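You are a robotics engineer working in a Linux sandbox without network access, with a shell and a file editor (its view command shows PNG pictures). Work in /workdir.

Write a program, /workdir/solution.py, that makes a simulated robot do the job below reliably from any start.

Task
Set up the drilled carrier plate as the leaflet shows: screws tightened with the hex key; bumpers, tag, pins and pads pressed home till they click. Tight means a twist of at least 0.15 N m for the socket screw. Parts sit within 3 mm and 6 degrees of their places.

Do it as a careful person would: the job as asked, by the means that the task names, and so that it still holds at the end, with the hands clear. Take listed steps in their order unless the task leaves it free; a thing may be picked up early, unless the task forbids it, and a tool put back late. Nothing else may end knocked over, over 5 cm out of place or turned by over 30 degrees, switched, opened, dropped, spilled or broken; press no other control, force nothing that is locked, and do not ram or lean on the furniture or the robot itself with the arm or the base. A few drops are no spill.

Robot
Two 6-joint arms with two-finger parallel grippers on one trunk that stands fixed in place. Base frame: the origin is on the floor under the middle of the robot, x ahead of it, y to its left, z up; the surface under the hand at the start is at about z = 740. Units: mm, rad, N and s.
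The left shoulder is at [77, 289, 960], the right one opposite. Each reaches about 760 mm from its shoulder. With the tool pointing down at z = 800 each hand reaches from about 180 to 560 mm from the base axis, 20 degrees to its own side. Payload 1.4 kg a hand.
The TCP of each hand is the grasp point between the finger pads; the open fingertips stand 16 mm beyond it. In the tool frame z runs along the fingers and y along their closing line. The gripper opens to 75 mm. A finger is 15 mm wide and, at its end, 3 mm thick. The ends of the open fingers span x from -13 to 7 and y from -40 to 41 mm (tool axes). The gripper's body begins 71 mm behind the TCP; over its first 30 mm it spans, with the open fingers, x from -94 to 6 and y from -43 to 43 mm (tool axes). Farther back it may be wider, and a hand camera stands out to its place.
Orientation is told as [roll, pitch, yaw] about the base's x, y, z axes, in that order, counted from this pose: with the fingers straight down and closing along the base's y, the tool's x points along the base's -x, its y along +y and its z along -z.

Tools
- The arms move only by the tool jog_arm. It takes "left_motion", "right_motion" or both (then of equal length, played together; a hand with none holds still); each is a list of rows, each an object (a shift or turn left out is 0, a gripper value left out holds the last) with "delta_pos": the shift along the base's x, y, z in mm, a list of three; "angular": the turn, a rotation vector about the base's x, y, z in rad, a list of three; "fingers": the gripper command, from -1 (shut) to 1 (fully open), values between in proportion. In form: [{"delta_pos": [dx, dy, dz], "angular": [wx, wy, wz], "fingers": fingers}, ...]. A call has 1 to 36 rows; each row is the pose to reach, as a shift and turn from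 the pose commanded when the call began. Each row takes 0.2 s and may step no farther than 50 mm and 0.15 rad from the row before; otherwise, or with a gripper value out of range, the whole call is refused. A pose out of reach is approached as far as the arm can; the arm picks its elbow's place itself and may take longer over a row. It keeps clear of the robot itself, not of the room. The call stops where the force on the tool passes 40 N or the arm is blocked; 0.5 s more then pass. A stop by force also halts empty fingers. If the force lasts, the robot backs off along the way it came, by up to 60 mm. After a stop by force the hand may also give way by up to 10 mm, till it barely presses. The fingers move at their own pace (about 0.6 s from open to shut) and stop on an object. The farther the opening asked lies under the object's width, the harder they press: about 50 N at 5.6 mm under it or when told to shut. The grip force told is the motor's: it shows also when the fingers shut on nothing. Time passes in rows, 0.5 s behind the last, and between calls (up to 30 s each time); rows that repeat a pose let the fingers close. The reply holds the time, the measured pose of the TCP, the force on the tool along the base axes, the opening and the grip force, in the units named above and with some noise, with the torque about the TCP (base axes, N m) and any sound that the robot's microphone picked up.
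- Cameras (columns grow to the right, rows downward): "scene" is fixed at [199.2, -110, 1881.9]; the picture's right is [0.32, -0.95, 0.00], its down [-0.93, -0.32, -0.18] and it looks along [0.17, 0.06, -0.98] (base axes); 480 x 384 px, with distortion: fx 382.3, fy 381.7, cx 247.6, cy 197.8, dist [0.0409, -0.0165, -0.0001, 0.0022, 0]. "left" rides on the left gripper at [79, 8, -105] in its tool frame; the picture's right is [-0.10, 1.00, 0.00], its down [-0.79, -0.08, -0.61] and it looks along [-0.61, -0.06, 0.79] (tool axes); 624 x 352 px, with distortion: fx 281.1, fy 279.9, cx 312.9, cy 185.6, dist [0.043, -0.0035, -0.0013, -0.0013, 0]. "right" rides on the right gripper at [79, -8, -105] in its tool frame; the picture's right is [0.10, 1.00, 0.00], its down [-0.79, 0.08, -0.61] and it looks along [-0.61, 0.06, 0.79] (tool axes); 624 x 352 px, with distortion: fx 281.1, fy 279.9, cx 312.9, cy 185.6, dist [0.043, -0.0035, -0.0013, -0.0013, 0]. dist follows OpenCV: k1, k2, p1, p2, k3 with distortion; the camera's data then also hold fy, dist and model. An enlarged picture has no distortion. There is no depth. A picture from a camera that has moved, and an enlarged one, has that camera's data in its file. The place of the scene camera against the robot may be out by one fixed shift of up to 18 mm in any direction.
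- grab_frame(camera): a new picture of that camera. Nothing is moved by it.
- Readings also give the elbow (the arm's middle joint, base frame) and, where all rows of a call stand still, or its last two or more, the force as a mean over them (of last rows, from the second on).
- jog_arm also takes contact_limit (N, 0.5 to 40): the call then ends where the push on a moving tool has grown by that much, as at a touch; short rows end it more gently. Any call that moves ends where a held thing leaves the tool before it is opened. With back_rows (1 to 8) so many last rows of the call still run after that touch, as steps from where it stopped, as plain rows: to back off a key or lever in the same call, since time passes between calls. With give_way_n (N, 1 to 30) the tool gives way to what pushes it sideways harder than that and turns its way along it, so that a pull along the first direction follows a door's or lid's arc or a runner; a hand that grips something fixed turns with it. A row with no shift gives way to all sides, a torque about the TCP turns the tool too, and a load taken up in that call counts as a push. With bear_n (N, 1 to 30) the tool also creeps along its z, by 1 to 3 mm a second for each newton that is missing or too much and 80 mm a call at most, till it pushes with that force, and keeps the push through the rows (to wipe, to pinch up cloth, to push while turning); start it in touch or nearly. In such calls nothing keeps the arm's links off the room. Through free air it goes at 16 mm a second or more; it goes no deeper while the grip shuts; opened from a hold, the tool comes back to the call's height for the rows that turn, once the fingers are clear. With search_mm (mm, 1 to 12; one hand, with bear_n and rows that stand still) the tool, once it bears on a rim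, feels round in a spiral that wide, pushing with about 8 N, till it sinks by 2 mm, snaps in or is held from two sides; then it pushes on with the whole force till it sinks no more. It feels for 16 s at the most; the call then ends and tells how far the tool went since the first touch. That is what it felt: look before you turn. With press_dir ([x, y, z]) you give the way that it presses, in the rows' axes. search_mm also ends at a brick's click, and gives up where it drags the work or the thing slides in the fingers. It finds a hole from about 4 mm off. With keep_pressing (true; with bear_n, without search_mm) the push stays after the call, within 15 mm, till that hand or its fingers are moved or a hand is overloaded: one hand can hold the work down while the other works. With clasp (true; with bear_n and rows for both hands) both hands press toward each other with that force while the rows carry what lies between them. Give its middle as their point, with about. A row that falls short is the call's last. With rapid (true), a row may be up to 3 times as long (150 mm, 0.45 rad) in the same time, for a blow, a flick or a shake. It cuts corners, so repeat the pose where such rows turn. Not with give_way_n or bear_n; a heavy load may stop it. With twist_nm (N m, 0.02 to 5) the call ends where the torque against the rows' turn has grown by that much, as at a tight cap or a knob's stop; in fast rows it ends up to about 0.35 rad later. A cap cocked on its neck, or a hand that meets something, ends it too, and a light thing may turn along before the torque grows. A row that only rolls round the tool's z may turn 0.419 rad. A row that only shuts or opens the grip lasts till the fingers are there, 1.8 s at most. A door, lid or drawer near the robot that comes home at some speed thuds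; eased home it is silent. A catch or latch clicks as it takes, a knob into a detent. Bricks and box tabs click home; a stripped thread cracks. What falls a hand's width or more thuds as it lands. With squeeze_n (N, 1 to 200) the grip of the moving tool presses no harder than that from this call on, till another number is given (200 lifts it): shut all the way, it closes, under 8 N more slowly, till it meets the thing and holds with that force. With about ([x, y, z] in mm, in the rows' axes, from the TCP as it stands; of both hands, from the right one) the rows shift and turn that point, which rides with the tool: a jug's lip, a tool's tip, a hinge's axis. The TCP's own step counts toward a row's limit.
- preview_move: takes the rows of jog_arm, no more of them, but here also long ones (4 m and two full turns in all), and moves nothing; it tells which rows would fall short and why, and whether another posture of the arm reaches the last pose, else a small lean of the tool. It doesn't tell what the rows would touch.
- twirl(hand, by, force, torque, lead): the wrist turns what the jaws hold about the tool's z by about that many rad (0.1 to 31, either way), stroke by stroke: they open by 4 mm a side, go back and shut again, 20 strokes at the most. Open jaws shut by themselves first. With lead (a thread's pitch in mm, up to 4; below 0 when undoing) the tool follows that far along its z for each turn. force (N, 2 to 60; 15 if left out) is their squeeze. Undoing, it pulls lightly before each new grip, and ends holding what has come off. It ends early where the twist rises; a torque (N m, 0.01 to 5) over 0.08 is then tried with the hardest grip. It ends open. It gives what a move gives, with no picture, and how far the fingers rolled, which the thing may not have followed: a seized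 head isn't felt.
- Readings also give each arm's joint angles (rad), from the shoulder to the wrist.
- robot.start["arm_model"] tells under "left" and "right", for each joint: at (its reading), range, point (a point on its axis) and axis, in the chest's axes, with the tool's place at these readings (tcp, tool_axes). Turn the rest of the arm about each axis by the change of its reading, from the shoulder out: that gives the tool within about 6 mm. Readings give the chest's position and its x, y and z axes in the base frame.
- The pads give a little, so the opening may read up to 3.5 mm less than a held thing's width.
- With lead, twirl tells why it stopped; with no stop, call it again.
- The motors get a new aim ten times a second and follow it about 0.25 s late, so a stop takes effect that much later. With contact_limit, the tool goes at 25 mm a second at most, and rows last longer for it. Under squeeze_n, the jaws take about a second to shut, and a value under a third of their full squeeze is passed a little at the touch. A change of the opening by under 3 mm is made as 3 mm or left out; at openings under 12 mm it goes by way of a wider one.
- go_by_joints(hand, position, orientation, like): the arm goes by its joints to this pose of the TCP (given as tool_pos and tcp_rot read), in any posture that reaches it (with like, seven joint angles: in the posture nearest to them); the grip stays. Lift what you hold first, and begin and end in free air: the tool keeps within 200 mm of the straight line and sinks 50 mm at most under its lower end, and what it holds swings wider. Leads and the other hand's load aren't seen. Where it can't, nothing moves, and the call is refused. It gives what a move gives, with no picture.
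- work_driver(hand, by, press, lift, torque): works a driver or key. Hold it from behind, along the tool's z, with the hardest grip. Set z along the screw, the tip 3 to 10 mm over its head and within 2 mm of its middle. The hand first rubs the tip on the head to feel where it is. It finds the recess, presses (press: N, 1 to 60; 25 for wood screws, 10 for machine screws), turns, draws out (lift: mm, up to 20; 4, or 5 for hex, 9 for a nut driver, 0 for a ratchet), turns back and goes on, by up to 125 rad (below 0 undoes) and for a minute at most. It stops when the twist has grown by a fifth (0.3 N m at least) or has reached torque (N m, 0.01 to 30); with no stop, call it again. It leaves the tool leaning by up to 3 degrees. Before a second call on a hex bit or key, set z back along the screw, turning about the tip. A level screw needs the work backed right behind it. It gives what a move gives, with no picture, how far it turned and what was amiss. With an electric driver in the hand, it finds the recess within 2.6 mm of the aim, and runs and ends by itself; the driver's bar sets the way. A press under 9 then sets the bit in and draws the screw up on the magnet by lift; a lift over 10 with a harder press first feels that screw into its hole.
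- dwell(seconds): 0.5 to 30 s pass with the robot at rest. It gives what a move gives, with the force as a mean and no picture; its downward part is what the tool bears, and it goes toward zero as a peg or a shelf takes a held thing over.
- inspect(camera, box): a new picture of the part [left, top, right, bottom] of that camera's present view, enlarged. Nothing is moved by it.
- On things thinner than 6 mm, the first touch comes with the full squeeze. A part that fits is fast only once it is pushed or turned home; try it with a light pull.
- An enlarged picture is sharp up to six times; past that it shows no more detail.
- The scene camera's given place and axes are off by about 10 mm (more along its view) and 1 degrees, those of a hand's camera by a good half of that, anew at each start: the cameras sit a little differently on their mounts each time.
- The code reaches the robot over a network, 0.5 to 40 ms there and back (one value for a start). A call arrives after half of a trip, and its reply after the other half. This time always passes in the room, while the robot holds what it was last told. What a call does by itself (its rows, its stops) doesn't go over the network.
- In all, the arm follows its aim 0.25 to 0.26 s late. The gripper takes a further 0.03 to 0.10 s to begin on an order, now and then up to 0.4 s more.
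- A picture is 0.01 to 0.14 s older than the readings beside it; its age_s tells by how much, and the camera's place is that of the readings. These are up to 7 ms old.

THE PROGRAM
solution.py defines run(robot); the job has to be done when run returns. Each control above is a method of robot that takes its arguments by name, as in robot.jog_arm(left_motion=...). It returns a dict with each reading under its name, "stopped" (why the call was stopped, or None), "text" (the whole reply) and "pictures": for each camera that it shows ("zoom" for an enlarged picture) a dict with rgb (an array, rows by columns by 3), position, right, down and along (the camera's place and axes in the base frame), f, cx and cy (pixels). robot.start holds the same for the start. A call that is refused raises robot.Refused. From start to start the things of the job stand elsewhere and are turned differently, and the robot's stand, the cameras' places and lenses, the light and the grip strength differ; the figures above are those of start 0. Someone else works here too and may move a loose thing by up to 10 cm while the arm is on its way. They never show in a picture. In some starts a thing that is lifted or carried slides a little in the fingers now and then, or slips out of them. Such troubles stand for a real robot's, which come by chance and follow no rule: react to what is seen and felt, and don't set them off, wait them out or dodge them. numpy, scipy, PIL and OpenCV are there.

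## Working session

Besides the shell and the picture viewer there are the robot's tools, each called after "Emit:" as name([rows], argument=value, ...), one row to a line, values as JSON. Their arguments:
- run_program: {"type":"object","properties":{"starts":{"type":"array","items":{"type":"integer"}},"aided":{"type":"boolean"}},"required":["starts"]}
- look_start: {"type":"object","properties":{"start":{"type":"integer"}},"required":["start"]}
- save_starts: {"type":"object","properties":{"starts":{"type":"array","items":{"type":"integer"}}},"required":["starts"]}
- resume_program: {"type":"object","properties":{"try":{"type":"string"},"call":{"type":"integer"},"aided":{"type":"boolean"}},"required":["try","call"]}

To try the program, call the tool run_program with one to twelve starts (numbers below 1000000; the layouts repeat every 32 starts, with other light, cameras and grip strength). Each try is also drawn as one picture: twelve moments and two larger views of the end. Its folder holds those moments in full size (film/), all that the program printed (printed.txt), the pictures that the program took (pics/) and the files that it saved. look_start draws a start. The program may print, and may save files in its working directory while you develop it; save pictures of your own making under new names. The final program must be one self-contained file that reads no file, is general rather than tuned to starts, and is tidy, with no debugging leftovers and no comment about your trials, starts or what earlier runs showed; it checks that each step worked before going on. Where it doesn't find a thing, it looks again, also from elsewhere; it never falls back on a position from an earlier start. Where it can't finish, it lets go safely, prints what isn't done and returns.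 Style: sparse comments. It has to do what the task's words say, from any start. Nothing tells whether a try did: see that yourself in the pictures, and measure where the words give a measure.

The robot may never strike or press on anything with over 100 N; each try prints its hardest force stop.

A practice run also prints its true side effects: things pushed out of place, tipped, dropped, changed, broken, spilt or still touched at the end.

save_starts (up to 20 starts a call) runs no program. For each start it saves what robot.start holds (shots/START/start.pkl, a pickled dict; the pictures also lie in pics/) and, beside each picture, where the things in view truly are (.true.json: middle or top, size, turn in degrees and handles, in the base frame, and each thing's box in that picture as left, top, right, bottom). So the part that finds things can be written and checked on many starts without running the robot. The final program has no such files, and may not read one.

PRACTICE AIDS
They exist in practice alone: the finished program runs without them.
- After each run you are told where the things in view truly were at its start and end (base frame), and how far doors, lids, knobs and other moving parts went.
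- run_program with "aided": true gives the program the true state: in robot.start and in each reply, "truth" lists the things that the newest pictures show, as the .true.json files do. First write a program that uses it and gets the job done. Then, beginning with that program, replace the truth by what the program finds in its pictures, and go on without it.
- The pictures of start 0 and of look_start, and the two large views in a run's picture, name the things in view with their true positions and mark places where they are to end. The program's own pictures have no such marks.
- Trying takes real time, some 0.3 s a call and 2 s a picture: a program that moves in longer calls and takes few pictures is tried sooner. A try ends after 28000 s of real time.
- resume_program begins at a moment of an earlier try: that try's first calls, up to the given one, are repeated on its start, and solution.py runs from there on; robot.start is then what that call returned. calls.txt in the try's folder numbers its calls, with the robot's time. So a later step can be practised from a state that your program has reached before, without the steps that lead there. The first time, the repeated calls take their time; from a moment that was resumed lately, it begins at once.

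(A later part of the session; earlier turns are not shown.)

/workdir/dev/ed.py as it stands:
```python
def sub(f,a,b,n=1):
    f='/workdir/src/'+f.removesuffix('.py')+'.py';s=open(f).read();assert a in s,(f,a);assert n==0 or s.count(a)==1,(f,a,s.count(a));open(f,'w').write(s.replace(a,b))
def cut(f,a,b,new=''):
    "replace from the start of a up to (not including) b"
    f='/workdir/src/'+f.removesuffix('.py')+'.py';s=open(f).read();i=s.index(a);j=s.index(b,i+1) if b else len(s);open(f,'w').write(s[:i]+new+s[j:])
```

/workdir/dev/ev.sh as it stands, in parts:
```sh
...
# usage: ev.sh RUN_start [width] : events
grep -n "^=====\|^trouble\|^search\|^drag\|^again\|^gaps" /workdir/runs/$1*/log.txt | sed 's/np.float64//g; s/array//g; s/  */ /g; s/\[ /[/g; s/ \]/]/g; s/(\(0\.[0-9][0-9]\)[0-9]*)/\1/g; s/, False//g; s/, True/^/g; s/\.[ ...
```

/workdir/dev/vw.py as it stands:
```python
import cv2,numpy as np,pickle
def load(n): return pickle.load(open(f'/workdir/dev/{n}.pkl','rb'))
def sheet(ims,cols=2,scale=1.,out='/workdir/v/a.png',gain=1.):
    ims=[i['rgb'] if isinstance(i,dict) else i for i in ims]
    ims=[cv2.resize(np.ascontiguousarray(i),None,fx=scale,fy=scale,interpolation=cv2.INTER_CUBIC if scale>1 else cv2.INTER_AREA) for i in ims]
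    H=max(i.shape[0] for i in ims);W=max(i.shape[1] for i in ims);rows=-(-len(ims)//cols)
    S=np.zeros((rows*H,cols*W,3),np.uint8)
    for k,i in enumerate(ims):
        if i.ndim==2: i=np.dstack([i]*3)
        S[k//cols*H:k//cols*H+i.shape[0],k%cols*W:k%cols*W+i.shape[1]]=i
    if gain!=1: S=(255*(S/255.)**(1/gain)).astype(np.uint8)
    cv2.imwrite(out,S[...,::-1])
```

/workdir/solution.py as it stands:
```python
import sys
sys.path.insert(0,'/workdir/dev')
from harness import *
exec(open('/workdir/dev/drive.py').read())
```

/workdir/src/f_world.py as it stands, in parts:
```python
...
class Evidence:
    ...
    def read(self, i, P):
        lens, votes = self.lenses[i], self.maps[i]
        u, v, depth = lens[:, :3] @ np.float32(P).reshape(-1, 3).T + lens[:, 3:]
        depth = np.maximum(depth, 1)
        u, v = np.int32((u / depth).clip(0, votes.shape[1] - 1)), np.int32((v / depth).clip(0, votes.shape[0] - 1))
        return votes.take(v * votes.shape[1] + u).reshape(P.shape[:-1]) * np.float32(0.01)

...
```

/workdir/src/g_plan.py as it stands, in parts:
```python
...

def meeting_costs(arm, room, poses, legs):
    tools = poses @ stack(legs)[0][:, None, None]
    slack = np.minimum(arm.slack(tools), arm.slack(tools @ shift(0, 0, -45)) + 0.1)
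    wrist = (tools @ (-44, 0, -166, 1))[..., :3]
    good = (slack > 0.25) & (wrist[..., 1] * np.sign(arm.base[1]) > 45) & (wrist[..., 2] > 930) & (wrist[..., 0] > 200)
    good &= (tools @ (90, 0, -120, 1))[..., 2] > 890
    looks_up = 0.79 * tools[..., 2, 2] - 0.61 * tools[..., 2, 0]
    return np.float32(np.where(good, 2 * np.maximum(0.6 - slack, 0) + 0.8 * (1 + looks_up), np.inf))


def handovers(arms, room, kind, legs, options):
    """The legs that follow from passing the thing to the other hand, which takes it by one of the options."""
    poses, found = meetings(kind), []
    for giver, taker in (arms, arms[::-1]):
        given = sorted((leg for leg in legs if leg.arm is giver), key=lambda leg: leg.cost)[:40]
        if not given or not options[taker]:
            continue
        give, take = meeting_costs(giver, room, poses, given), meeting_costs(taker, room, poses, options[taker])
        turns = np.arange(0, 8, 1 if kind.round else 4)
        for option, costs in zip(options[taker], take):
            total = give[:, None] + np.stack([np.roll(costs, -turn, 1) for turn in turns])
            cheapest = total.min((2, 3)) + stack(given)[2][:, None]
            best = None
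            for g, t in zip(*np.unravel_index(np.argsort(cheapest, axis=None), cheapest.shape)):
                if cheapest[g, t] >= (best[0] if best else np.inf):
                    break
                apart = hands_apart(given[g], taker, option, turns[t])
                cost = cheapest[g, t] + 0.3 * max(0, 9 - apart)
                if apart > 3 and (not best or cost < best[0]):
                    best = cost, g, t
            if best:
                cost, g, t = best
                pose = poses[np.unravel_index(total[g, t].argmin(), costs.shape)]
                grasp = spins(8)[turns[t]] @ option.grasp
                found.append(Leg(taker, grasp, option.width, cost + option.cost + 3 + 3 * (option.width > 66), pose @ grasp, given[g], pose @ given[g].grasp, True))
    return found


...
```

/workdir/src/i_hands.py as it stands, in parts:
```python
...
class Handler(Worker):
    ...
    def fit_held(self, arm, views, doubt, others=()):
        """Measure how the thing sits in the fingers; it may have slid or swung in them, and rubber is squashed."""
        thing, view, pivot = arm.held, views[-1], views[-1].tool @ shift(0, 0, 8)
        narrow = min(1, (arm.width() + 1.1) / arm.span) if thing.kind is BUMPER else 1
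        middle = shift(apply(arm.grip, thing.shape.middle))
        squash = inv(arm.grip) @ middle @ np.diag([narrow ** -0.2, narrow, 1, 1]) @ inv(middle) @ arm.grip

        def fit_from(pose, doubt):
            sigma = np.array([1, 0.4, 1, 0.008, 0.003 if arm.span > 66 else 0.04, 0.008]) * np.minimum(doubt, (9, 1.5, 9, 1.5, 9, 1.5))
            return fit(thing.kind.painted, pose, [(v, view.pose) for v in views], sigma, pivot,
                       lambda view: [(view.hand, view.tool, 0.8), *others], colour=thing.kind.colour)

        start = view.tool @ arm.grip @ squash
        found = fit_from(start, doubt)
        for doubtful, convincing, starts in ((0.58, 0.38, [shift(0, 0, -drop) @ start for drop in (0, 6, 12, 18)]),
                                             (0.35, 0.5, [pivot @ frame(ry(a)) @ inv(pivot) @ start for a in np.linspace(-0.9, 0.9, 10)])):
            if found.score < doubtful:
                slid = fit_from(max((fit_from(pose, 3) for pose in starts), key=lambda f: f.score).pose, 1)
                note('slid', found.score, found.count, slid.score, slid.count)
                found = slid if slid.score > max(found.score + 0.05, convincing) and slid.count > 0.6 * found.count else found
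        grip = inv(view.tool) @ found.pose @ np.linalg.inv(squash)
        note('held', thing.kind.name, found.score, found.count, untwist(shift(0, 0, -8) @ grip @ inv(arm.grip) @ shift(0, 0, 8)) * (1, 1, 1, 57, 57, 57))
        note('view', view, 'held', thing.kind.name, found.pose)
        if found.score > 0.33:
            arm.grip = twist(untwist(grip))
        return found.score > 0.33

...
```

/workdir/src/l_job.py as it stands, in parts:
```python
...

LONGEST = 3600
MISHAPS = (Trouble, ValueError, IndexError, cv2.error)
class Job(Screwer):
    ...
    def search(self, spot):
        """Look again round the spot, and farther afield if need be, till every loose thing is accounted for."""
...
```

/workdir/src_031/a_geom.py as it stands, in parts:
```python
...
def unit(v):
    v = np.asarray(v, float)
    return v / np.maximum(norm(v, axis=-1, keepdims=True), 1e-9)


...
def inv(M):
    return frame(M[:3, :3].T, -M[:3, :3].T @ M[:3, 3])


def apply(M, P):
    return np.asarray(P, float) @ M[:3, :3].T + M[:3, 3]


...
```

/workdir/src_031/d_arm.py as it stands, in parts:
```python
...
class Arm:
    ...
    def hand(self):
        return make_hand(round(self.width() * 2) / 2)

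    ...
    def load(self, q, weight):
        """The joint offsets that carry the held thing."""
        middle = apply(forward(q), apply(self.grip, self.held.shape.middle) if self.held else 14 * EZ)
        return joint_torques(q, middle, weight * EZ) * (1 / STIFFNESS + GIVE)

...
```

```bash
cd /workdir/dev; python - <<'E'
from ed import *
sub('i_hands',"""                found = slid if slid.score > max(found.score + 0.05, convincing) and slid.count > 0.6 * found.count else found
""","""                in_depth = (apply(slid.pose @ inv(found.pose), pivot[:3, 3]) - pivot[:3, 3]) @ unit((pivot - view.pose)[:3, 3])
                if slid.score > max(found.score + min(0.05 + 0.05 * abs(in_depth), 0.2), convincing) and slid.count > 0.6 * found.count:
                    found = slid
""")
E
cat lib.py | head -60; cat ../src/a_geom.py; sed -n 1,59p ../src/c_vision.py | cut -c1-220; cat drive.py plan.py; python -c "import pyflakes" 
```

```text
import glob,os,pickle,time,json,sys
for _f in sorted(glob.glob('/workdir/src/*.py')): exec(compile(open(_f).read(),_f,'exec'))
from vw import sheet,load
np.set_printoptions(precision=2,suppress=True,linewidth=200)
def draw(view,C,items,scale=2,blockers=(),im=None,crop=None):
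    if im is None: im=cv2.resize((255*(view.rgb/255.)**.7).astype('u1'),None,fx=scale,fy=scale,interpolation=cv2.INTER_CUBIC)
    for it in items:
        sh,M=it[:2];col=it[2] if len(it)>2 else (255,0,255)
        rows=visible_edges(sh,M,view,C,blockers)
        for u in (view.project(apply(inv(C)@M,rows[:,:3]))+.5)*scale-.5: cv2.circle(im,(int(u[0]*16),int(u[1]*16)),12,col,-1,cv2.LINE_AA,4)
    return im
def readtool(r,h): return frame(Rotation.from_euler('xyz',r[h+'_tcp_rot']).as_matrix()@DOWN,r[h+'_tool_pos'])
class FakeRobot:
    class Refused(Exception): pass
    def __init__(s,n): s.start=pickle.load(open(f'/workdir/shots/{n%32}/start.pkl','rb'))
def load_survey(n,drop=(0,9,10,19)):
    d=pickle.load(open(f'/workdir/dev/sv/{n}.pkl','rb'));link=Link(FakeRobot(n));arms=[Arm(link,h) for h in BASES];views=[]
    for a in arms: a.eye,a.mount=d['eye'][a.name]
    for i,v in enumerate(d['views']):
        if i in drop: continue
        T=v['told'];w=View(dict(rgb=v['rgb'],f=v['f'][0],fy=v['f'][1],cx=v['c'][0]+.5,cy=v['c'][1]+.5,dist=v['dist'],right=T[:3,0],down=T[:3,1],along=T[:3,2],position=T[:3,3]));w.joints,w.tag,w.name=v['joints'],v['tag'],v['name'];w.arm=arms[v['name']=='right'];w.hand=make_hand(75.);w.arm.place(w);views.append(w)
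    if "errors" in d and len(d["errors"][0])==len(ERROR_DOUBT):
        for a,e in zip(arms,d['errors']): a.errors=e
        for w in views: w.arm.place(w)
    return arms,views,d
def truth(n):
    T=[]
    for c in ('scene','left','right'):
        for t in json.load(open(f'/workdir/shots/{n%32}/pics/000_{c}.true.json'))['things']:
            if not any(u['name']==t['name'] and u['centre']==t['centre'] for u in T): T.append(t)
    return T
LAYOUTS=[n for n in range(32) if os.path.exists(f'/workdir/dev/sv/{n}.pkl')]
def ortho(views,plate,z,x0,x1,y0,y1,res,grid=50):
    X,Y=np.meshgrid(np.arange(x1,x0,-1/res),np.arange(y1,y0,-1/res),indexing='ij')
    P=apply(plate,np.stack([X,Y,0*X+z-768],-1));out=np.zeros((*X.shape,3),'u1');best=np.zeros(X.shape)
    for v in views:
        Q=apply(inv(v.pose),P);uv=v.project(Q);m=np.zeros(v.size[::-1],'u1')
        for h in v.hand.hulls[:5]: cv2.fillConvexPoly(m,cv2.convexHull(v.project(apply(inv(v.pose)@v.tool,h)).astype('i4')),1)
        m=cv2.dilate(m,np.ones((9,9),'u1'))
        d=P-v.pose[:3,3];w=(-d[...,2]/norm(d,axis=-1))*(Q[...,2]>20)*v.inside(uv,2)*(1-cv2.remap(m,uv.astype('f4'),None,cv2.INTER_NEAREST))
        k=w>best;best[k]=w[k];out[k]=cv2.remap(v.rgb,uv.astype('f4'),None,cv2.INTER_CUBIC)[k]
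    for g in range(-1000,1000,grid):
        L=14 if g%(2*grid)==0 else 6
        cv2.line(out,(0,int((x1-g)*res)),(L,int((x1-g)*res)),(255,255,0));cv2.line(out,(int((y1-g)*res),0),(int((y1-g)*res),L),(255,255,0))
        if L>6:
            cv2.putText(out,str(g),(16,int((x1-g)*res)+4),0,.4,(255,255,0));cv2.putText(out,str(g),(int((y1-g)*res)-12,26),0,.4,(255,255,0))
    return out
TRUE={'end guide':GUIDE,'socket screw':SCREW,'round data tag':TAG,'corner bumper':BUMPER,'thin locating pin':THIN_PIN,'thick locating pin':THICK_PIN,'short rest post':SHORT_POST,'tall rest post':TALL_POST,'rest pad':PAD}
def gauge(plate): return plate@inv(shift(*(plate[:2,3]/50).round()*50,768))
def mask_of(v,items,solid=None):
    m=np.zeros(v.size[::-1],'u1')
    for sh,M in items:
        for h in sh.hulls[:solid]:
            P=apply(inv(v.pose)@M,h)
            if P[:,2].min()>5: cv2.fillConvexPoly(m,cv2.convexHull((v.project(P).clip(-3000,3000)*8).astype('i4')),1,8,3)
    return m
def packed(w): return {k:v for k,v in w.__dict__.items() if k not in('arm','hand','tones')}|dict(name=w.arm.name,eye=w.arm.eye,wood=w.arm.wood,width=2*w.hand.hulls[0][0,1])
HOOKS=[];VIEWS=[];LANDS=[]
def note(*a):
    if a[0]=='land':
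"""Sets up the drilled carrier plate: guides, screws, bumpers, tag, pins, posts and pads. Units: mm, rad, N."""
import contextlib
import functools
import itertools
import re

import cv2
import numpy as np
from scipy.optimize import least_squares
from scipy.spatial import ConvexHull
from scipy.spatial.transform import Rotation

cv2.setNumThreads(1)
norm = np.linalg.norm
EX, EY, EZ = np.eye(3)
DOWN = np.diag([-1.0, 1.0, -1.0])


# ---------------------------------------------------------------- geometry

def unit(v):
    v = np.asarray(v, float)
    return v / np.maximum(norm(v, axis=-1, keepdims=True), 1e-9)


def rot(v):
    return cv2.Rodrigues(np.asarray(v, float))[0]


def rotvec(R):
    return Rotation.from_matrix(R[:3, :3]).as_rotvec()


def rx(a):
    c, s = np.cos(a), np.sin(a)
    return np.array([[1, 0, 0], [0, c, -s], [0, s, c]])


def ry(a):
    c, s = np.cos(a), np.sin(a)
    return np.array([[c, 0, s], [0, 1, 0], [-s, 0, c]])


def rz(a):
    c, s = np.cos(a), np.sin(a)
    return np.array([[c, -s, 0], [s, c, 0], [0, 0, 1]])


def frame(R=np.eye(3), p=(0, 0, 0)):
    M = np.eye(4)
    M[:3, :3] = R
    M[:3, 3] = p
    return M


def shift(*p):
    return frame(p=p if len(p) == 3 else p[0])


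def inv(M):
    return frame(M[:3, :3].T, -M[:3, :3].T @ M[:3, 3])


def apply(M, P):
    return np.asarray(P, float) @ M[:3, :3].T + M[:3, 3]


def twist(x):
    return frame(rot(x[3:]), x[:3])


def untwist(M):
    return np.r_[M[:3, 3], rotvec(M)]


def angle(a, b):
    return float(np.arccos(np.clip(unit(a) @ unit(b), -1, 1)))


def wrap(a):
    return (a + np.pi) % (2 * np.pi) - np.pi


def swing(a, b):
    """The smallest rotation that takes direction a to direction b."""
    axis = np.cross(unit(a), unit(b))
    if norm(axis) < 1e-9:
        axis = np.cross(a, EX if abs(unit(a)[0]) < 0.9 else EY)
    return rot(unit(axis) * angle(a, b))


def heading(v):
    return float(np.arctan2(v[1], v[0]))


def circle(x, y, r, n):
    a = np.arange(n) * 2 * np.pi / n
    return np.c_[x + r * np.cos(a), y + r * np.sin(a)]


# ---------------------------------------------------------------- pictures and model fitting

def ramp(x, zero, one):
    return np.clip((x - zero) / (one - zero), 0, 1)


def make_colours():
    """How well each tone fits each colour. A tone is log red/green, log blue/green and log green, counted from the bench's."""
    u, v, light = (np.indices(TONE_COUNT).reshape(3, -1).T * TONE_STEP + TONE_LOW).T
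    grey = ramp(v - u, 0.15, 0.4) * ramp(u, -0.7, -0.58) * ramp(v, 0, 0.1)
    black = ramp(light - 0.5 * (v - u), -0.7, -1.0) * ramp(abs(u + 0.15), 0.55, 0.4) * ramp(v, -0.3, -0.15)
    return {'black': black, 'bright': 1 - black,
            'wood': ramp(np.hypot(u, v), 0.22, 0.12) * ramp(light, -1.1, -0.8),
            'green': ramp(-u - 1.5 * np.maximum(v, 0), 0.35, 0.7),
            'blue': ramp(v, 0.5, 0.62) * ramp(u, -0.5, -0.62),
            'red': ramp(u, 0.5, 0.75) * ramp(v, -0.25, -0.1),
            'orange': ramp(u, 0.16, 0.27) * ramp(v, -0.1, -0.26),
            'brass': ramp(v, -0.22, -0.42) * ramp(abs(u + 0.05), 0.37, 0.27),
            'steel': grey * ramp(light, -1.0, -0.75) * (1 - 0.55 * ramp(light, 0.25, 0.45)),
            'pale': grey * ramp(light, -0.7, -0.4)}


TONE_LOW, TONE_STEP, TONE_COUNT = np.float32([-1.2, -0.9, -2.0]), np.float32([0.05, 0.05, 0.085]), (44, 40, 34)
COLOURS = make_colours()


def tones(rgb, wood):
    mix = np.float32([[1, -1, 0], [0, -1, 1], [0, 1, 0]])
    cells = cv2.transform(cv2.log(rgb + 3), np.c_[mix, -mix @ wood - TONE_LOW] / TONE_STEP[:, None]) + 0.5
    u, v, light = (np.uint16(cells[..., i].clip(0, count - 1)) for i, count in enumerate(TONE_COUNT))
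    return (u * TONE_COUNT[1] + v) * TONE_COUNT[2] + light


def find_wood(views):
    """The log colour of the bench in one camera's pictures."""
    logs = np.log(np.vstack([view.blurred(1)[::5, ::5].reshape(-1, 3) for view in views]) + 3)
    wood = np.array([0.15, 0, -0.27])
    for _ in range(2):
        off = logs - wood
        wood = np.median(logs[norm(off - off[:, 1:2], axis=1) < 0.13], axis=0)
    return np.float32(wood)


class View:
    """One picture, freed of distortion; camera axes are right, down, along."""

    def __init__(self, pic):
        self.rgb = np.ascontiguousarray(pic['rgb'])
        self.size = np.array(self.rgb.shape[1::-1])
        K = np.array([[pic['f'], 0, pic['cx'] - 0.5], [0, pic.get('fy', pic['f']), pic['cy'] - 0.5], [0, 0, 1]])
        self.lens = K, np.array(pic.get('dist', np.zeros(5)), float)
        if self.lens[1].any():
            K = cv2.getOptimalNewCameraMatrix(*self.lens, self.size, 0)[0]
            where = cv2.initUndistortRectifyMap(*self.lens, None, K, self.size, cv2.CV_32FC2)
            self.rgb = cv2.remap(self.rgb, *where, cv2.INTER_CUBIC, borderMode=cv2.BORDER_REPLICATE)
        self.f, self.c = np.diag(K)[:2], K[:2, 2]
        self.told = frame(Rotation.from_matrix(np.c_[pic['right'], pic['down'], pic['along']]).as_matrix(), pic['position'])

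exec(open('/workdir/dev/plan.py').read())
def hook(tag,job,*a):
    if tag in('seat','screws','survey'): checkpoint(job,tag)
    if tag=='survey':
        print('survey',f"t {job.link.reply['t']:.0f}",check_world(job.world,startno()%32));select(job)
HOOKS.append(hook)
def run(robot):
    job,spy=restore(robot);LIMIT[0]=robot.start['t']+SPAN
    try:
        if job is None: job=Job(spy);job.run()
        else: job.survey=lambda:None;steps=job.steps;lib.make_steps=lambda w:steps;job.run()
    except Abort: print('ABORT')
    finally:
        print(f"t {spy.t:.0f} calls {spy.n} cpu {time.process_time():.0f}")
SPAN=2350
def select(job): passTraceback (most recent call last):
  File "<string>", line 1, in <module>
    import pyflakes
ModuleNotFoundError: No module named 'pyflakes'
```

```bash
cd /workdir; sed -n 1,149p src/d_arm.py | cut -c1-200; cat src/e_plate.py
```

```text
# ---------------------------------------------------------------- arms

class Trouble(Exception):
    """A step did not work."""


class Stopped(Trouble):
    """A move ended early."""


BASES = {'left': np.array([60.0, 300, 960]), 'right': np.array([60.0, -300, 960])}
UPPER_ARM, FOREARM, FOREARM_RISE = 264.0, np.hypot(245, 60), np.arctan2(60, 245)
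JOINT_LOW = np.array([-2.0, -1.536, -1.12, -3.107, -1.536, -2.06])
JOINT_HIGH = np.array([2.0, 2.059, 1.483, -0.035, 1.536, 2.06])
JOINT_AXES = (2, 1, 1, 1, 0, 2)
STIFFNESS = np.array([80.0, 80, 80, 10, 10, 10])
PLAY = np.array([2.2, 0, 0, 0, 1.5, 1.3]) / 1000
FRICTION_LAG = np.array([1.9, 6, 4.5, 4.5, 4.5, 4]) / 1000 + PLAY
MOST_LAG, MOST_INWARD = 0.36, 1.22
GIVE = np.array([1, 0.75, 0.6, 4.9, 5, 5]) / 1000
SAG = np.array([1.05, 2.5, 6, 4]) / 1000
LINK_MASSES = ((1.47, (0, 0, 132)), (0.98, (122, 0, 54)), (0.47, (0, 0, -55)), (0.4, (0, 0, -5)), (0.6, (0, 0, -80)))
FLANGE = frame(DOWN, (-44, 0, -166.3))
# Doubt of the reading errors: joint offsets, flex under gravity, twist of the base, twist of the tool.
ERROR_DOUBT = np.r_[[0.04] * 6, 0.0005, 0.0015, 0.002, 0.003, 5, 5, 6, 0.012, 0.012, 0.002, 1.5, 1.5, 2.5, 0.01, 0.01, 0.01]


def links(q):
    frames = [frame(rz(q[0]))]
    for R, p in ((ry(q[1]), (20, 0, 0)), (ry(q[2]), (0, 0, 264)), (ry(q[3]), (245, 0, 60)), (rx(q[4]), (0, 0, -74)),
                 (rz(q[5]), (0, 0, 0))):
        frames.append(frames[-1] @ frame(R, p))
    return frames


def forward(q):
    return links(q)[-1] @ FLANGE


def backward(M):
    """Joint angles for one tool pose or a stack of them, counted from the arm's base."""
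    x, z = M[..., :3, 0], M[..., :3, 2]
    w = M[..., :3, 3] - 166.3 * z - 44 * x
    yaw = np.arctan2(w[..., 1], w[..., 0])
    out = np.stack([np.cos(yaw), np.sin(yaw), 0 * yaw], -1)
    side = np.arcsin(np.clip(z[..., 1] * out[..., 0] - z[..., 0] * out[..., 1], -1, 1))
    tilt = np.arctan2((z * out).sum(-1), -z[..., 2])
    r, h = np.hypot(w[..., 0], w[..., 1]) - 20 - 74 * np.sin(tilt), w[..., 2] + 74 * np.cos(tilt)
    d = np.hypot(r, h)
    shoulder = np.pi / 2 - np.arctan2(h, r) - np.arccos(np.clip((UPPER_ARM ** 2 + d * d - FOREARM ** 2) / (2 * UPPER_ARM * d), -1, 1))
    elbow = np.pi / 2 + FOREARM_RISE - np.arccos(np.clip((UPPER_ARM ** 2 + FOREARM ** 2 - d * d) / (2 * UPPER_ARM * FOREARM), -1, 1))
    ahead = out * np.cos(tilt)[..., None] + EZ * np.sin(tilt)[..., None]
    roll = np.arctan2(-(M[..., :3, 1] * ahead).sum(-1), -(x * ahead).sum(-1))
    return np.stack([yaw, shoulder, elbow, -tilt - shoulder - elbow, side, roll], -1)


def joint_slack(q):
    return np.minimum(q - JOINT_LOW, JOINT_HIGH - q).min(-1)


def joint_torques(q, point, force):
    return np.array([np.cross(point - F[:3, 3], force) @ F[:3, a] / 1000 for F, a in zip(links(q), JOINT_AXES)])


def gravity_torques(q):
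    frames = links(q)
    moment, mass, torques = np.zeros(3), 0.0, []
    for j in range(5, 0, -1):
        m, p = LINK_MASSES[j - 1]
        moment, mass = moment + m * apply(frames[j], p), mass + m
        lever, axis = moment - mass * frames[j][:3, 3], frames[j][:3, JOINT_AXES[j]]
        torques.append(9.81e-3 * (lever[0] * axis[1] - lever[1] * axis[0]))
    return np.array(torques[:0:-1])


def between(A, B, s):
    return frame(rot(s * rotvec(B[:3, :3] @ A[:3, :3].T)) @ A[:3, :3], (1 - s) * A[:3, 3] + s * B[:3, 3])


def gap(A, B):
    return norm(A[:3, 3] - B[:3, 3]), norm(rotvec(A[:3, :3] @ B[:3, :3].T))


class Link:
    """The robot, with its latest readings."""

    def __init__(self, robot):
        self.robot, self.reply, self.heard = robot, robot.start, ''

    def call(self, name, **arguments):
        try:
            reply = getattr(self.robot, name)(**arguments)
        except self.robot.Refused as refusal:
            raise Trouble(f'{name} was refused: {refusal}')
        if 'left_tool_pos' in reply:
            self.reply = reply
        self.heard += ' '.join(re.findall('heard:.*', reply['text'].lower()))
        return reply


class Arm:
    """One arm. Poses are true ones in the base frame; joint angles are as the motors read them."""

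    def __init__(self, link, name):
        self.link, self.name, self.base = link, name, BASES[name]
        self.mirror = np.array([1, np.sign(self.base[1]), 1])
        self.sent = self.reading()
        self.first = View(link.reply['pictures'][name])
        self.eye = self.mount = inv(self.sent) @ self.first.told
        self.errors, self.local = np.zeros(len(ERROR_DOUBT)), np.eye(4)
        self.goal = self.motors = self.links = self.command = backward(shift(-self.base) @ self.sent)
        self.side, self.drift, self.skew, self.sightings = np.zeros(6), np.zeros(6), np.zeros(3), []
        self.held = self.grip = self.span = self.wood = None
        self.adrift = False

    def reading(self):
        reply = self.link.reply
        return frame(Rotation.from_euler('xyz', reply[self.name + '_tcp_rot']).as_matrix() @ DOWN, reply[self.name + '_tool_pos'])

    def track(self, reading):
        self.motors = backward(shift(-self.base) @ reading)
        self.links = np.clip(self.links, self.motors - PLAY, self.motors + PLAY)

    def joints(self):
        """Where the links stand, allowing for the play and the give of the gears."""
        return self.links - GIVE * STIFFNESS * (self.command - self.motors)

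    def width(self):
        return self.link.reply[self.name + '_grip_width']

    def has_lost(self):
        return self.held is not None and self.width() < max(self.span - 9, 3)

    def hand(self):
        return make_hand(round(self.width() * 2) / 2)

    def model(self, q, errors, torques=None):
        flex = (SAG + errors[6:10]) * (gravity_torques(q) if torques is None else torques)
        return shift(self.base) @ twist(errors[10:16]) @ forward(q + errors[:6] + np.r_[0, flex, 0]) @ twist(errors[16:])

    def pose(self, q=None):
        return self.local @ self.model(self.joints() if q is None else q, self.errors)

    def rough(self, M):
        """Joint angles for a pose or a stack of poses, leaving out the flex."""
        root = self.local @ shift(self.base) @ twist(self.errors[10:16])
        return backward(inv(root) @ M @ inv(twist(self.errors[16:]))) - self.errors[:6]

# ---------------------------------------------------------------- finding the plate

TABLE = 740.0
PLATE_TOP = TABLE + PLATE_HEIGHT


def level(M, z):
    return frame(rz(heading(M[:3, 0])), (M[0, 3], M[1, 3], z))


def own_hand(view):
    return [(view.hand, view.tool, 2)]


def plate_pivot(view, plate):
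    """The middle of the part of the plate that the view shows."""
    rows = visible_edges(PLATE, plate, view, view.pose, own_hand(view))
    return shift(rows[:, :3].mean(0)) if len(rows) > 120 else None


def fit_plate(view, plate, doubts):
    found = None
    for mm, rad in doubts:
        pivot = plate_pivot(view, plate)
        if pivot is None:
            return None
        found = fit(PLATE, plate, [(view, view.pose)], [mm] * 3 + [rad] * 3, plate @ pivot, own_hand)
        found.view, found.pivot, plate = view, pivot, found.pose
    return found if found.score > 0.5 and found.count > 120 else None


def find_plate(views):
    """Look for the red stripe, and fit the plate beside it."""
    guesses = []
    for view in views:
        r, g, b = view.blurred(1).transpose(2, 0, 1) + 3
        _, labels, stats, _ = cv2.connectedComponentsWithStats(np.uint8((g < 0.55 * r) & (b < 0.55 * r) & (b > 0.65 * g) & (r > 25)))
        for i in np.flatnonzero(stats[:, 4] > 60)[1:]:
            P = view.on_level(np.argwhere(labels == i)[:, ::-1], PLATE_TOP)
            middle, size, turn = cv2.minAreaRect(np.float32(P[:, :2]))
            if 50 < max(size) < 270 and min(size) < 22:
                stripe, hidden = frame(rz(np.radians(turn + 90 * (size[0] > size[1]))), (*middle, PLATE_TOP)), max(200 - max(size), 0)
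                guesses += [(abs(max(size) - 200) + norm(view.pose[:2, 3] - middle) / 10, view, stripe @ shift(0, along, 0))
                            for along in ((-hidden / 2, hidden / 2) if hidden > 20 else (0,))]
    fits = []
    for _, view, stripe in sorted(guesses, key=lambda guess: guess[0])[:24]:
        fits += filter(None, (fit_plate(view, stripe @ frame(rz(flip)) @ shift(82, 0, 0), ((12, 0.045), (4, 0.02))) for flip in (0, np.pi)))
        if len(fits) > 2:
            break
    return max(fits, key=lambda found: found.score * min(found.count, 500), default=None)


def learn_arms(arms, views):
    """Calibrate the arms on all views that show the plate, and return the plate's pose."""
    plate = None
    for arm in arms:
        own = [view for view in views if view.arm is arm]
        first = find_plate(own)
        if first is None:
            raise Trouble(f'the {arm.name} camera does not find the plate')
        arm.add_sighting(first.view, first, first.pivot)
        plate = calibrate(arms, level(first.pose, PLATE_TOP) if plate is None else plate)
        for view in sorted(own, key=lambda view: norm(view.joints - first.view.joints))[1:]:
            arm.place(view)
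            found = fit_plate(view, plate, ((7, 0.025), (2, 0.01)))
            if found:
                arm.add_sighting(view, found, found.pivot)
                plate = calibrate([arm], plate, fixed=arm is not arms[0])
    plate = calibrate(arms, plate)
    for view in views:
        view.arm.place(view)
    return plate
```

```bash
cd /workdir/dev; sed -n 60,90p lib.py; cat > build.py <<'E'
"""build.py final|dev [out]: one self-contained file from src/"""
import ast,glob,re,sys,collections
src=''.join(open(f).read() for f in sorted(glob.glob('/workdir/src/*.py')))
out=sys.argv[2] if len(sys.argv)>2 else '/workdir/solution.py'
if sys.argv[1]=='final':
    lines=src.split('\n');drop=set()
    for n in ast.walk(ast.parse(src)):
        if isinstance(n,ast.Expr) and isinstance(n.value,ast.Call) and getattr(n.value.func,'id','')=='note': drop|=set(range(n.lineno-1,n.end_lineno))
    src='\n'.join(l for i,l in enumerate(lines) if i not in drop)
    tree=ast.parse(src);assert not re.search(r'\bnote\b',src)
    used=collections.Counter([n.id for n in ast.walk(tree) if isinstance(n,ast.Name) and isinstance(n.ctx,ast.Load)]+[n.attr for n in ast.walk(tree) if isinstance(n,ast.Attribute) and isinstance(n.ctx,ast.Load)])
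    for n in ast.walk(tree):
        if isinstance(n,(ast.FunctionDef,ast.ClassDef)) and not used[n.name] and not n.name.startswith('__') and n.name!='run': print('unused def',n.name)
        if isinstance(n,ast.Attribute) and isinstance(n.ctx,ast.Store) and not used[n.attr]: print('unused attr',n.attr,n.lineno)
        if isinstance(n,ast.FunctionDef):
            loads={m.id for m in ast.walk(n) if isinstance(m,ast.Name) and isinstance(m.ctx,ast.Load)}
            for name in {m.id for m in ast.walk(n) if isinstance(m,ast.Name) and isinstance(m.ctx,ast.Store)}|{a.arg for a in n.args.args}:
                if name not in loads and name not in('_','self'): print('unused local',n.name,name)
    for n in tree.body:
        if isinstance(n,ast.Assign):
            for m in ast.walk(n):
                if isinstance(m,ast.Name) and isinstance(m.ctx,ast.Store) and not used[m.id] and m.id!='_': print('unused global',m.id)
    print('long lines',collections.Counter(len(l)//10*10 for l in src.split('\n') if len(l)>130))
else:
    src=src.replace('import contextlib',"__name__ = 'lib'\nimport contextlib",1);src=re.sub(r'LONGEST = \d+','LONGEST = 2400',src)+open('/workdir/dev/tail.py').read()
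compile(src,out,'exec');open(out,'w').write(src);print(out,src.count('\n'),'lines')
E
python build.py final /tmp/final.py
```

```text
    if a[0]=='land':
        m=a[1];LANDS.append(dict(name=m.name,start=a[2],free=a[3],options=a[4],goal=m.goal,side=m.side.copy(),command=m.command,motors=m.motors,joints=m.joints(),drift=m.drift.copy(),held=m.held and m.held.kind.name,unit=m.load(m.goal,1.)))
    elif a[0]=='hook': [h(*a[1:]) for h in HOOKS]
    elif a[0]=='view':
        v=a[1];v.info=a[2:];v.local=v.arm.local;VIEWS.append(None)
        if NOTEFILE[0] is not sys.stdout:
            print(f'[v{len(VIEWS)-1} {a[2]}]',file=NOTEFILE[0])
            with open('views.pk','ab') as f: pickle.dump(packed(v),f)
    else: print(*[np.round(x,2) if isinstance(x,(float,np.ndarray)) else x for x in a],file=NOTEFILE[0],flush=True)
NOTEFILE=[sys.stdout]
unused local meeting_costs room
long lines Counter({130: 49, 140: 17, 150: 12, 160: 3, 180: 1})
/tmp/final.py 2874 lines
```

```bash
cd /workdir/dev; export OMP_NUM_THREADS=1 OPENBLAS_NUM_THREADS=1; python - <<'E'
from ed import *
sub('g_plan',"def meeting_costs(arm, room, poses, legs)","def meeting_costs(arm, poses, legs)")
sub('g_plan',"meeting_costs(giver, room, poses, given), meeting_costs(taker, room, poses, options[taker])","meeting_costs(giver, poses, given), meeting_costs(taker, poses, options[taker])")
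sub('g_plan',"def handovers(arms, room, kind","def handovers(arms, kind")
sub('g_plan',"handovers(arms, room, kind","handovers(arms, kind")
sub('l_job',"LONGEST = 3600","LONGEST = 3200")
E
cat > tail.py <<'E'


# ---------------------------------------------------------------- development logging (not in the final build)
import os, pickle, sys, time, types
np.set_printoptions(precision=2,suppress=True,linewidth=200)
KINDS={k.name:k for k in (LEAFLET,TRAY,RACK,BLOCK,KEY,*PARTS)};LOG=[];NV=[0]
class P(pickle.Pickler):
    def persistent_id(s,o):
        if isinstance(o,Kind) and o.name in KINDS: return ('k',o.name)
        if isinstance(o,Shape):
            for k in KINDS.values():
                if o is k.shape: return ('s',k.name)
        if isinstance(o,Spy): return ('r','')
def checkpoint(job,tag):
    spy=job.link.robot;os.makedirs('ck',exist_ok=True)
    job.link.reply={k:v for k,v in job.link.reply.items() if k not in('pictures','truth')}
    try:
        with open(f"ck/{job.link.reply['t']:.1f}.pkl",'wb') as f: P(f).dump((job,spy.n))
    except Exception as e: print('no checkpoint',e,file=LOG[0])
    print(f"CK {tag} call {spy.n} t {job.link.reply['t']:.1f} cpu {time.process_time():.0f}",file=LOG[0],flush=True)
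def note(*a):
    if a[0]=='land': return
    if a[0]=='hook': return checkpoint(a[2],a[1])
    if a[0]=='view':
        w=a[1];w.info=a[2:];w.local=w.arm.local;print(f'[v{NV[0]} {a[2]}]',file=LOG[0]);NV[0]+=1
        with open('views.pk','ab') as f: pickle.dump({k:v for k,v in w.__dict__.items() if k not in('arm','hand','tones')}|dict(name=w.arm.name,eye=w.arm.eye,wood=w.arm.wood,width=2*w.hand.hulls[0][0,1]),f)
    else: print(*[np.round(x,2) if isinstance(x,(float,np.ndarray)) else x for x in a],file=LOG[0],flush=True)
class Spy:
    def __init__(s,robot): s.robot,s.start,s.Refused,s.n,s.t=robot,robot.start,robot.Refused,0,0
    def __getattr__(s,name):
        def f(**a):
            t0=time.time();r=getattr(s.robot,name)(**a);s.n+=1;s.t=r.get('t',s.t)
            extra=r['text'] if name not in('jog_arm','inspect','grab_frame') or r.get('stopped') or any(w in r['text'].lower() for w in('click','thud','crack','heard','sound','short')) else ''
            extra=' | '.join(l for l in extra.split('\n') if not l.startswith(('left_','right_','chest','t:')) and 'joints allow a turn' not in l)
            if r.get('stopped'): print('STOPTEXT',r['text'],file=LOG[0])
            print(s.n,name,r.get('t'),f'w{time.time()-t0:.1f} c{time.process_time():.0f}',{k:(len(v) if 'motion' in k else v) for k,v in a.items()},extra[:400],file=LOG[0],flush=True);return r
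        return f
def run(robot):
    m=sys.modules['lib']=types.ModuleType('lib');m.__dict__.update(globals())
    LOG[:]=[open('log.txt','w')];spy=Spy(robot)
    Job(spy).run()
    print(f"t {spy.t:.0f} calls {spy.n} cpu {time.process_time():.0f}")
E
python build.py dev /tmp/devsol.py; python build.py final /tmp/final.py
(timeout 400 python mock.py -c 0 27 29 > /tmp/m1.txt 2>&1 &) ; timeout 400 python mock.py -c 31 25 19 > /tmp/m2.txt 2>&1; sleep 20; cat /tmp/m1.txt; echo; cat /tmp/m2.txt
```

```text
/tmp/devsol.py 2976 lines
long lines Counter({130: 49, 140: 17, 150: 12, 160: 3, 180: 1})
/tmp/final.py 2874 lines
--- 0 [457.  40.]
The plate is set up.
    sim 1058s calls 520 pics 254 cpu 67s screw:_r22^l55>0=8
    COLL ('take_hold<pick<follow_route<fetch<fit_one<run', 'bench', 'hand') -1.5
--- 27 [395. 152.]
The plate is set up.
    sim 1032s calls 509 pics 246 cpu 65s screw:_l22^r42>50=11
    COLL ('take_hold<pick<follow_route<fetch<fit_one<run', 'bench', 'hand') -1.5
--- 29 [387.  54.]
The plate is set up.
    sim 1019s calls 500 pics 240 cpu 68s screw:_l6^r81>30=8

--- 31 [457.  53.]
The plate is set up.
    sim 1056s calls 519 pics 248 cpu 71s screw:_l38>45=5
--- 25 [439.  58.]
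The plate is set up.
    sim 1089s calls 528 pics 261 cpu 72s end guide:_r45>45=5 screw:_l7^r77>38=9 thick pin:_l15^r66^l80>0=11 black post:_l45^r68^l65>0=13
--- 19 [436. 104.]
The plate is set up.
    sim 1019s calls 502 pics 243 cpu 68s screw:_l38>45=6 screw:_l8^r51>15=9
```

```bash
cd /tmp; export OMP_NUM_THREADS=1 OPENBLAS_NUM_THREADS=1; mkdir -p tt; cd tt; python - <<'E'
import pickle,runpy
class R:
    class Refused(Exception): pass
    start=pickle.load(open('/workdir/shots/0/start.pkl','rb'))
    def __getattr__(s,n):
        def f(**a): raise R.Refused('no')
        return f
for p in ('/tmp/final.py','/tmp/devsol.py'):
    g={'__name__':'solution'};exec(compile(open(p).read(),p,'exec'),g);g['run'](R())
j=g['Job'](g['Spy'](R()));g['note']('hook','survey',j);print(open('log.txt').read())
E
ls ck; cp /tmp/devsol.py /workdir/solution.py; cd /workdir; rm -rf src_032; cp -r src src_032
```

```text
Nothing is done: jog_arm was refused: no.
Nothing is done: jog_arm was refused: no.
t 0 calls 0 cpu 1
CK survey call 0 t 0.0 cpu 1

0.0.pkl
```

```bash
cd /workdir/runs; for d in 031_*; do echo "== ${d#031_start} $(tail -1 $d/printed.txt | cut -c1-60)"; grep -n "^trouble\|^again\|^held up\|^drag \|===== rough" $d/log.txt | sed 's/np.float64//g; s/  */ /g' | cut -c1-130 | head -14; done
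```

```text
== 160 t 2352 calls 1165 cpu 348
181:trouble the end guide is not where it was
1025:trouble corner 4 is not seen
1080:===== rough black post [('left', False, 20, 4)] lean 0 100.34 t 996.9
1086:trouble the black post is not where it was
1133:held up 26.2
1139:held up 25.98
1145:held up 25.2
1151:held up 24.83
1153:trouble the bumper is not where it was
1235:held up 24.14
1241:held up 24.48
1247:held up 24.69
1253:held up 25.21
1255:trouble the bumper is not where it was
== 162 t 1462 calls 957 cpu 143
== 166 t 1590 calls 1060 cpu 154
131:trouble the end guide is not where it was
== 168 t 1689 calls 1084 cpu 134
258:trouble the screw is not where it was
1679:trouble the gold post is not where it was
2114:trouble the pad has turned in the fingers
== 172 t 1658 calls 1090 cpu 149
493:trouble the screw does not go in at left
568:again right 0.0
== 173 t 1526 calls 1001 cpu 119
== 177 t 1645 calls 1083 cpu 140
293:again right 0.0
380:trouble the screw has turned in the fingers
1292:trouble the bumper has turned in the fingers
== 178 t 1489 calls 1002 cpu 120
1122:trouble the bumper is not where it was
== 179 t 1556 calls 1031 cpu 120
152:trouble the end guide is not where it was
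1688:trouble the black post is not where it was
== 182 t 1845 calls 1150 cpu 186
507:trouble the screw does not go in at left
589:again right 0.0
943:trouble stopped in row 1 (right hand): the held thing left the tool; the commanded pose is now the measured one
1103:held up -0.89
1108:trouble the hex key is not where it was
1143:trouble the hex key is out of reach
1145:trouble the hex key is out of reach
1147:trouble the hex key is out of reach
1149:trouble the hex key is out of reach
1151:trouble the hex key is out of reach
1153:trouble the hex key is out of reach
1347:trouble the bumper is not where it was
== 183 t 1600 calls 998 cpu 153
194:trouble the end guide is not where it was
== 185 t 1848 calls 1110 cpu 200
1639:trouble the black post is not where it was
1659:trouble the black post is not where it was
1679:trouble the black post is not where it was
1818:trouble the black post is not where it was
1838:trouble the black post is not where it was
1858:trouble the black post is not where it was
1878:trouble the black post is not where it was
1898:trouble the black post is not where it was
```

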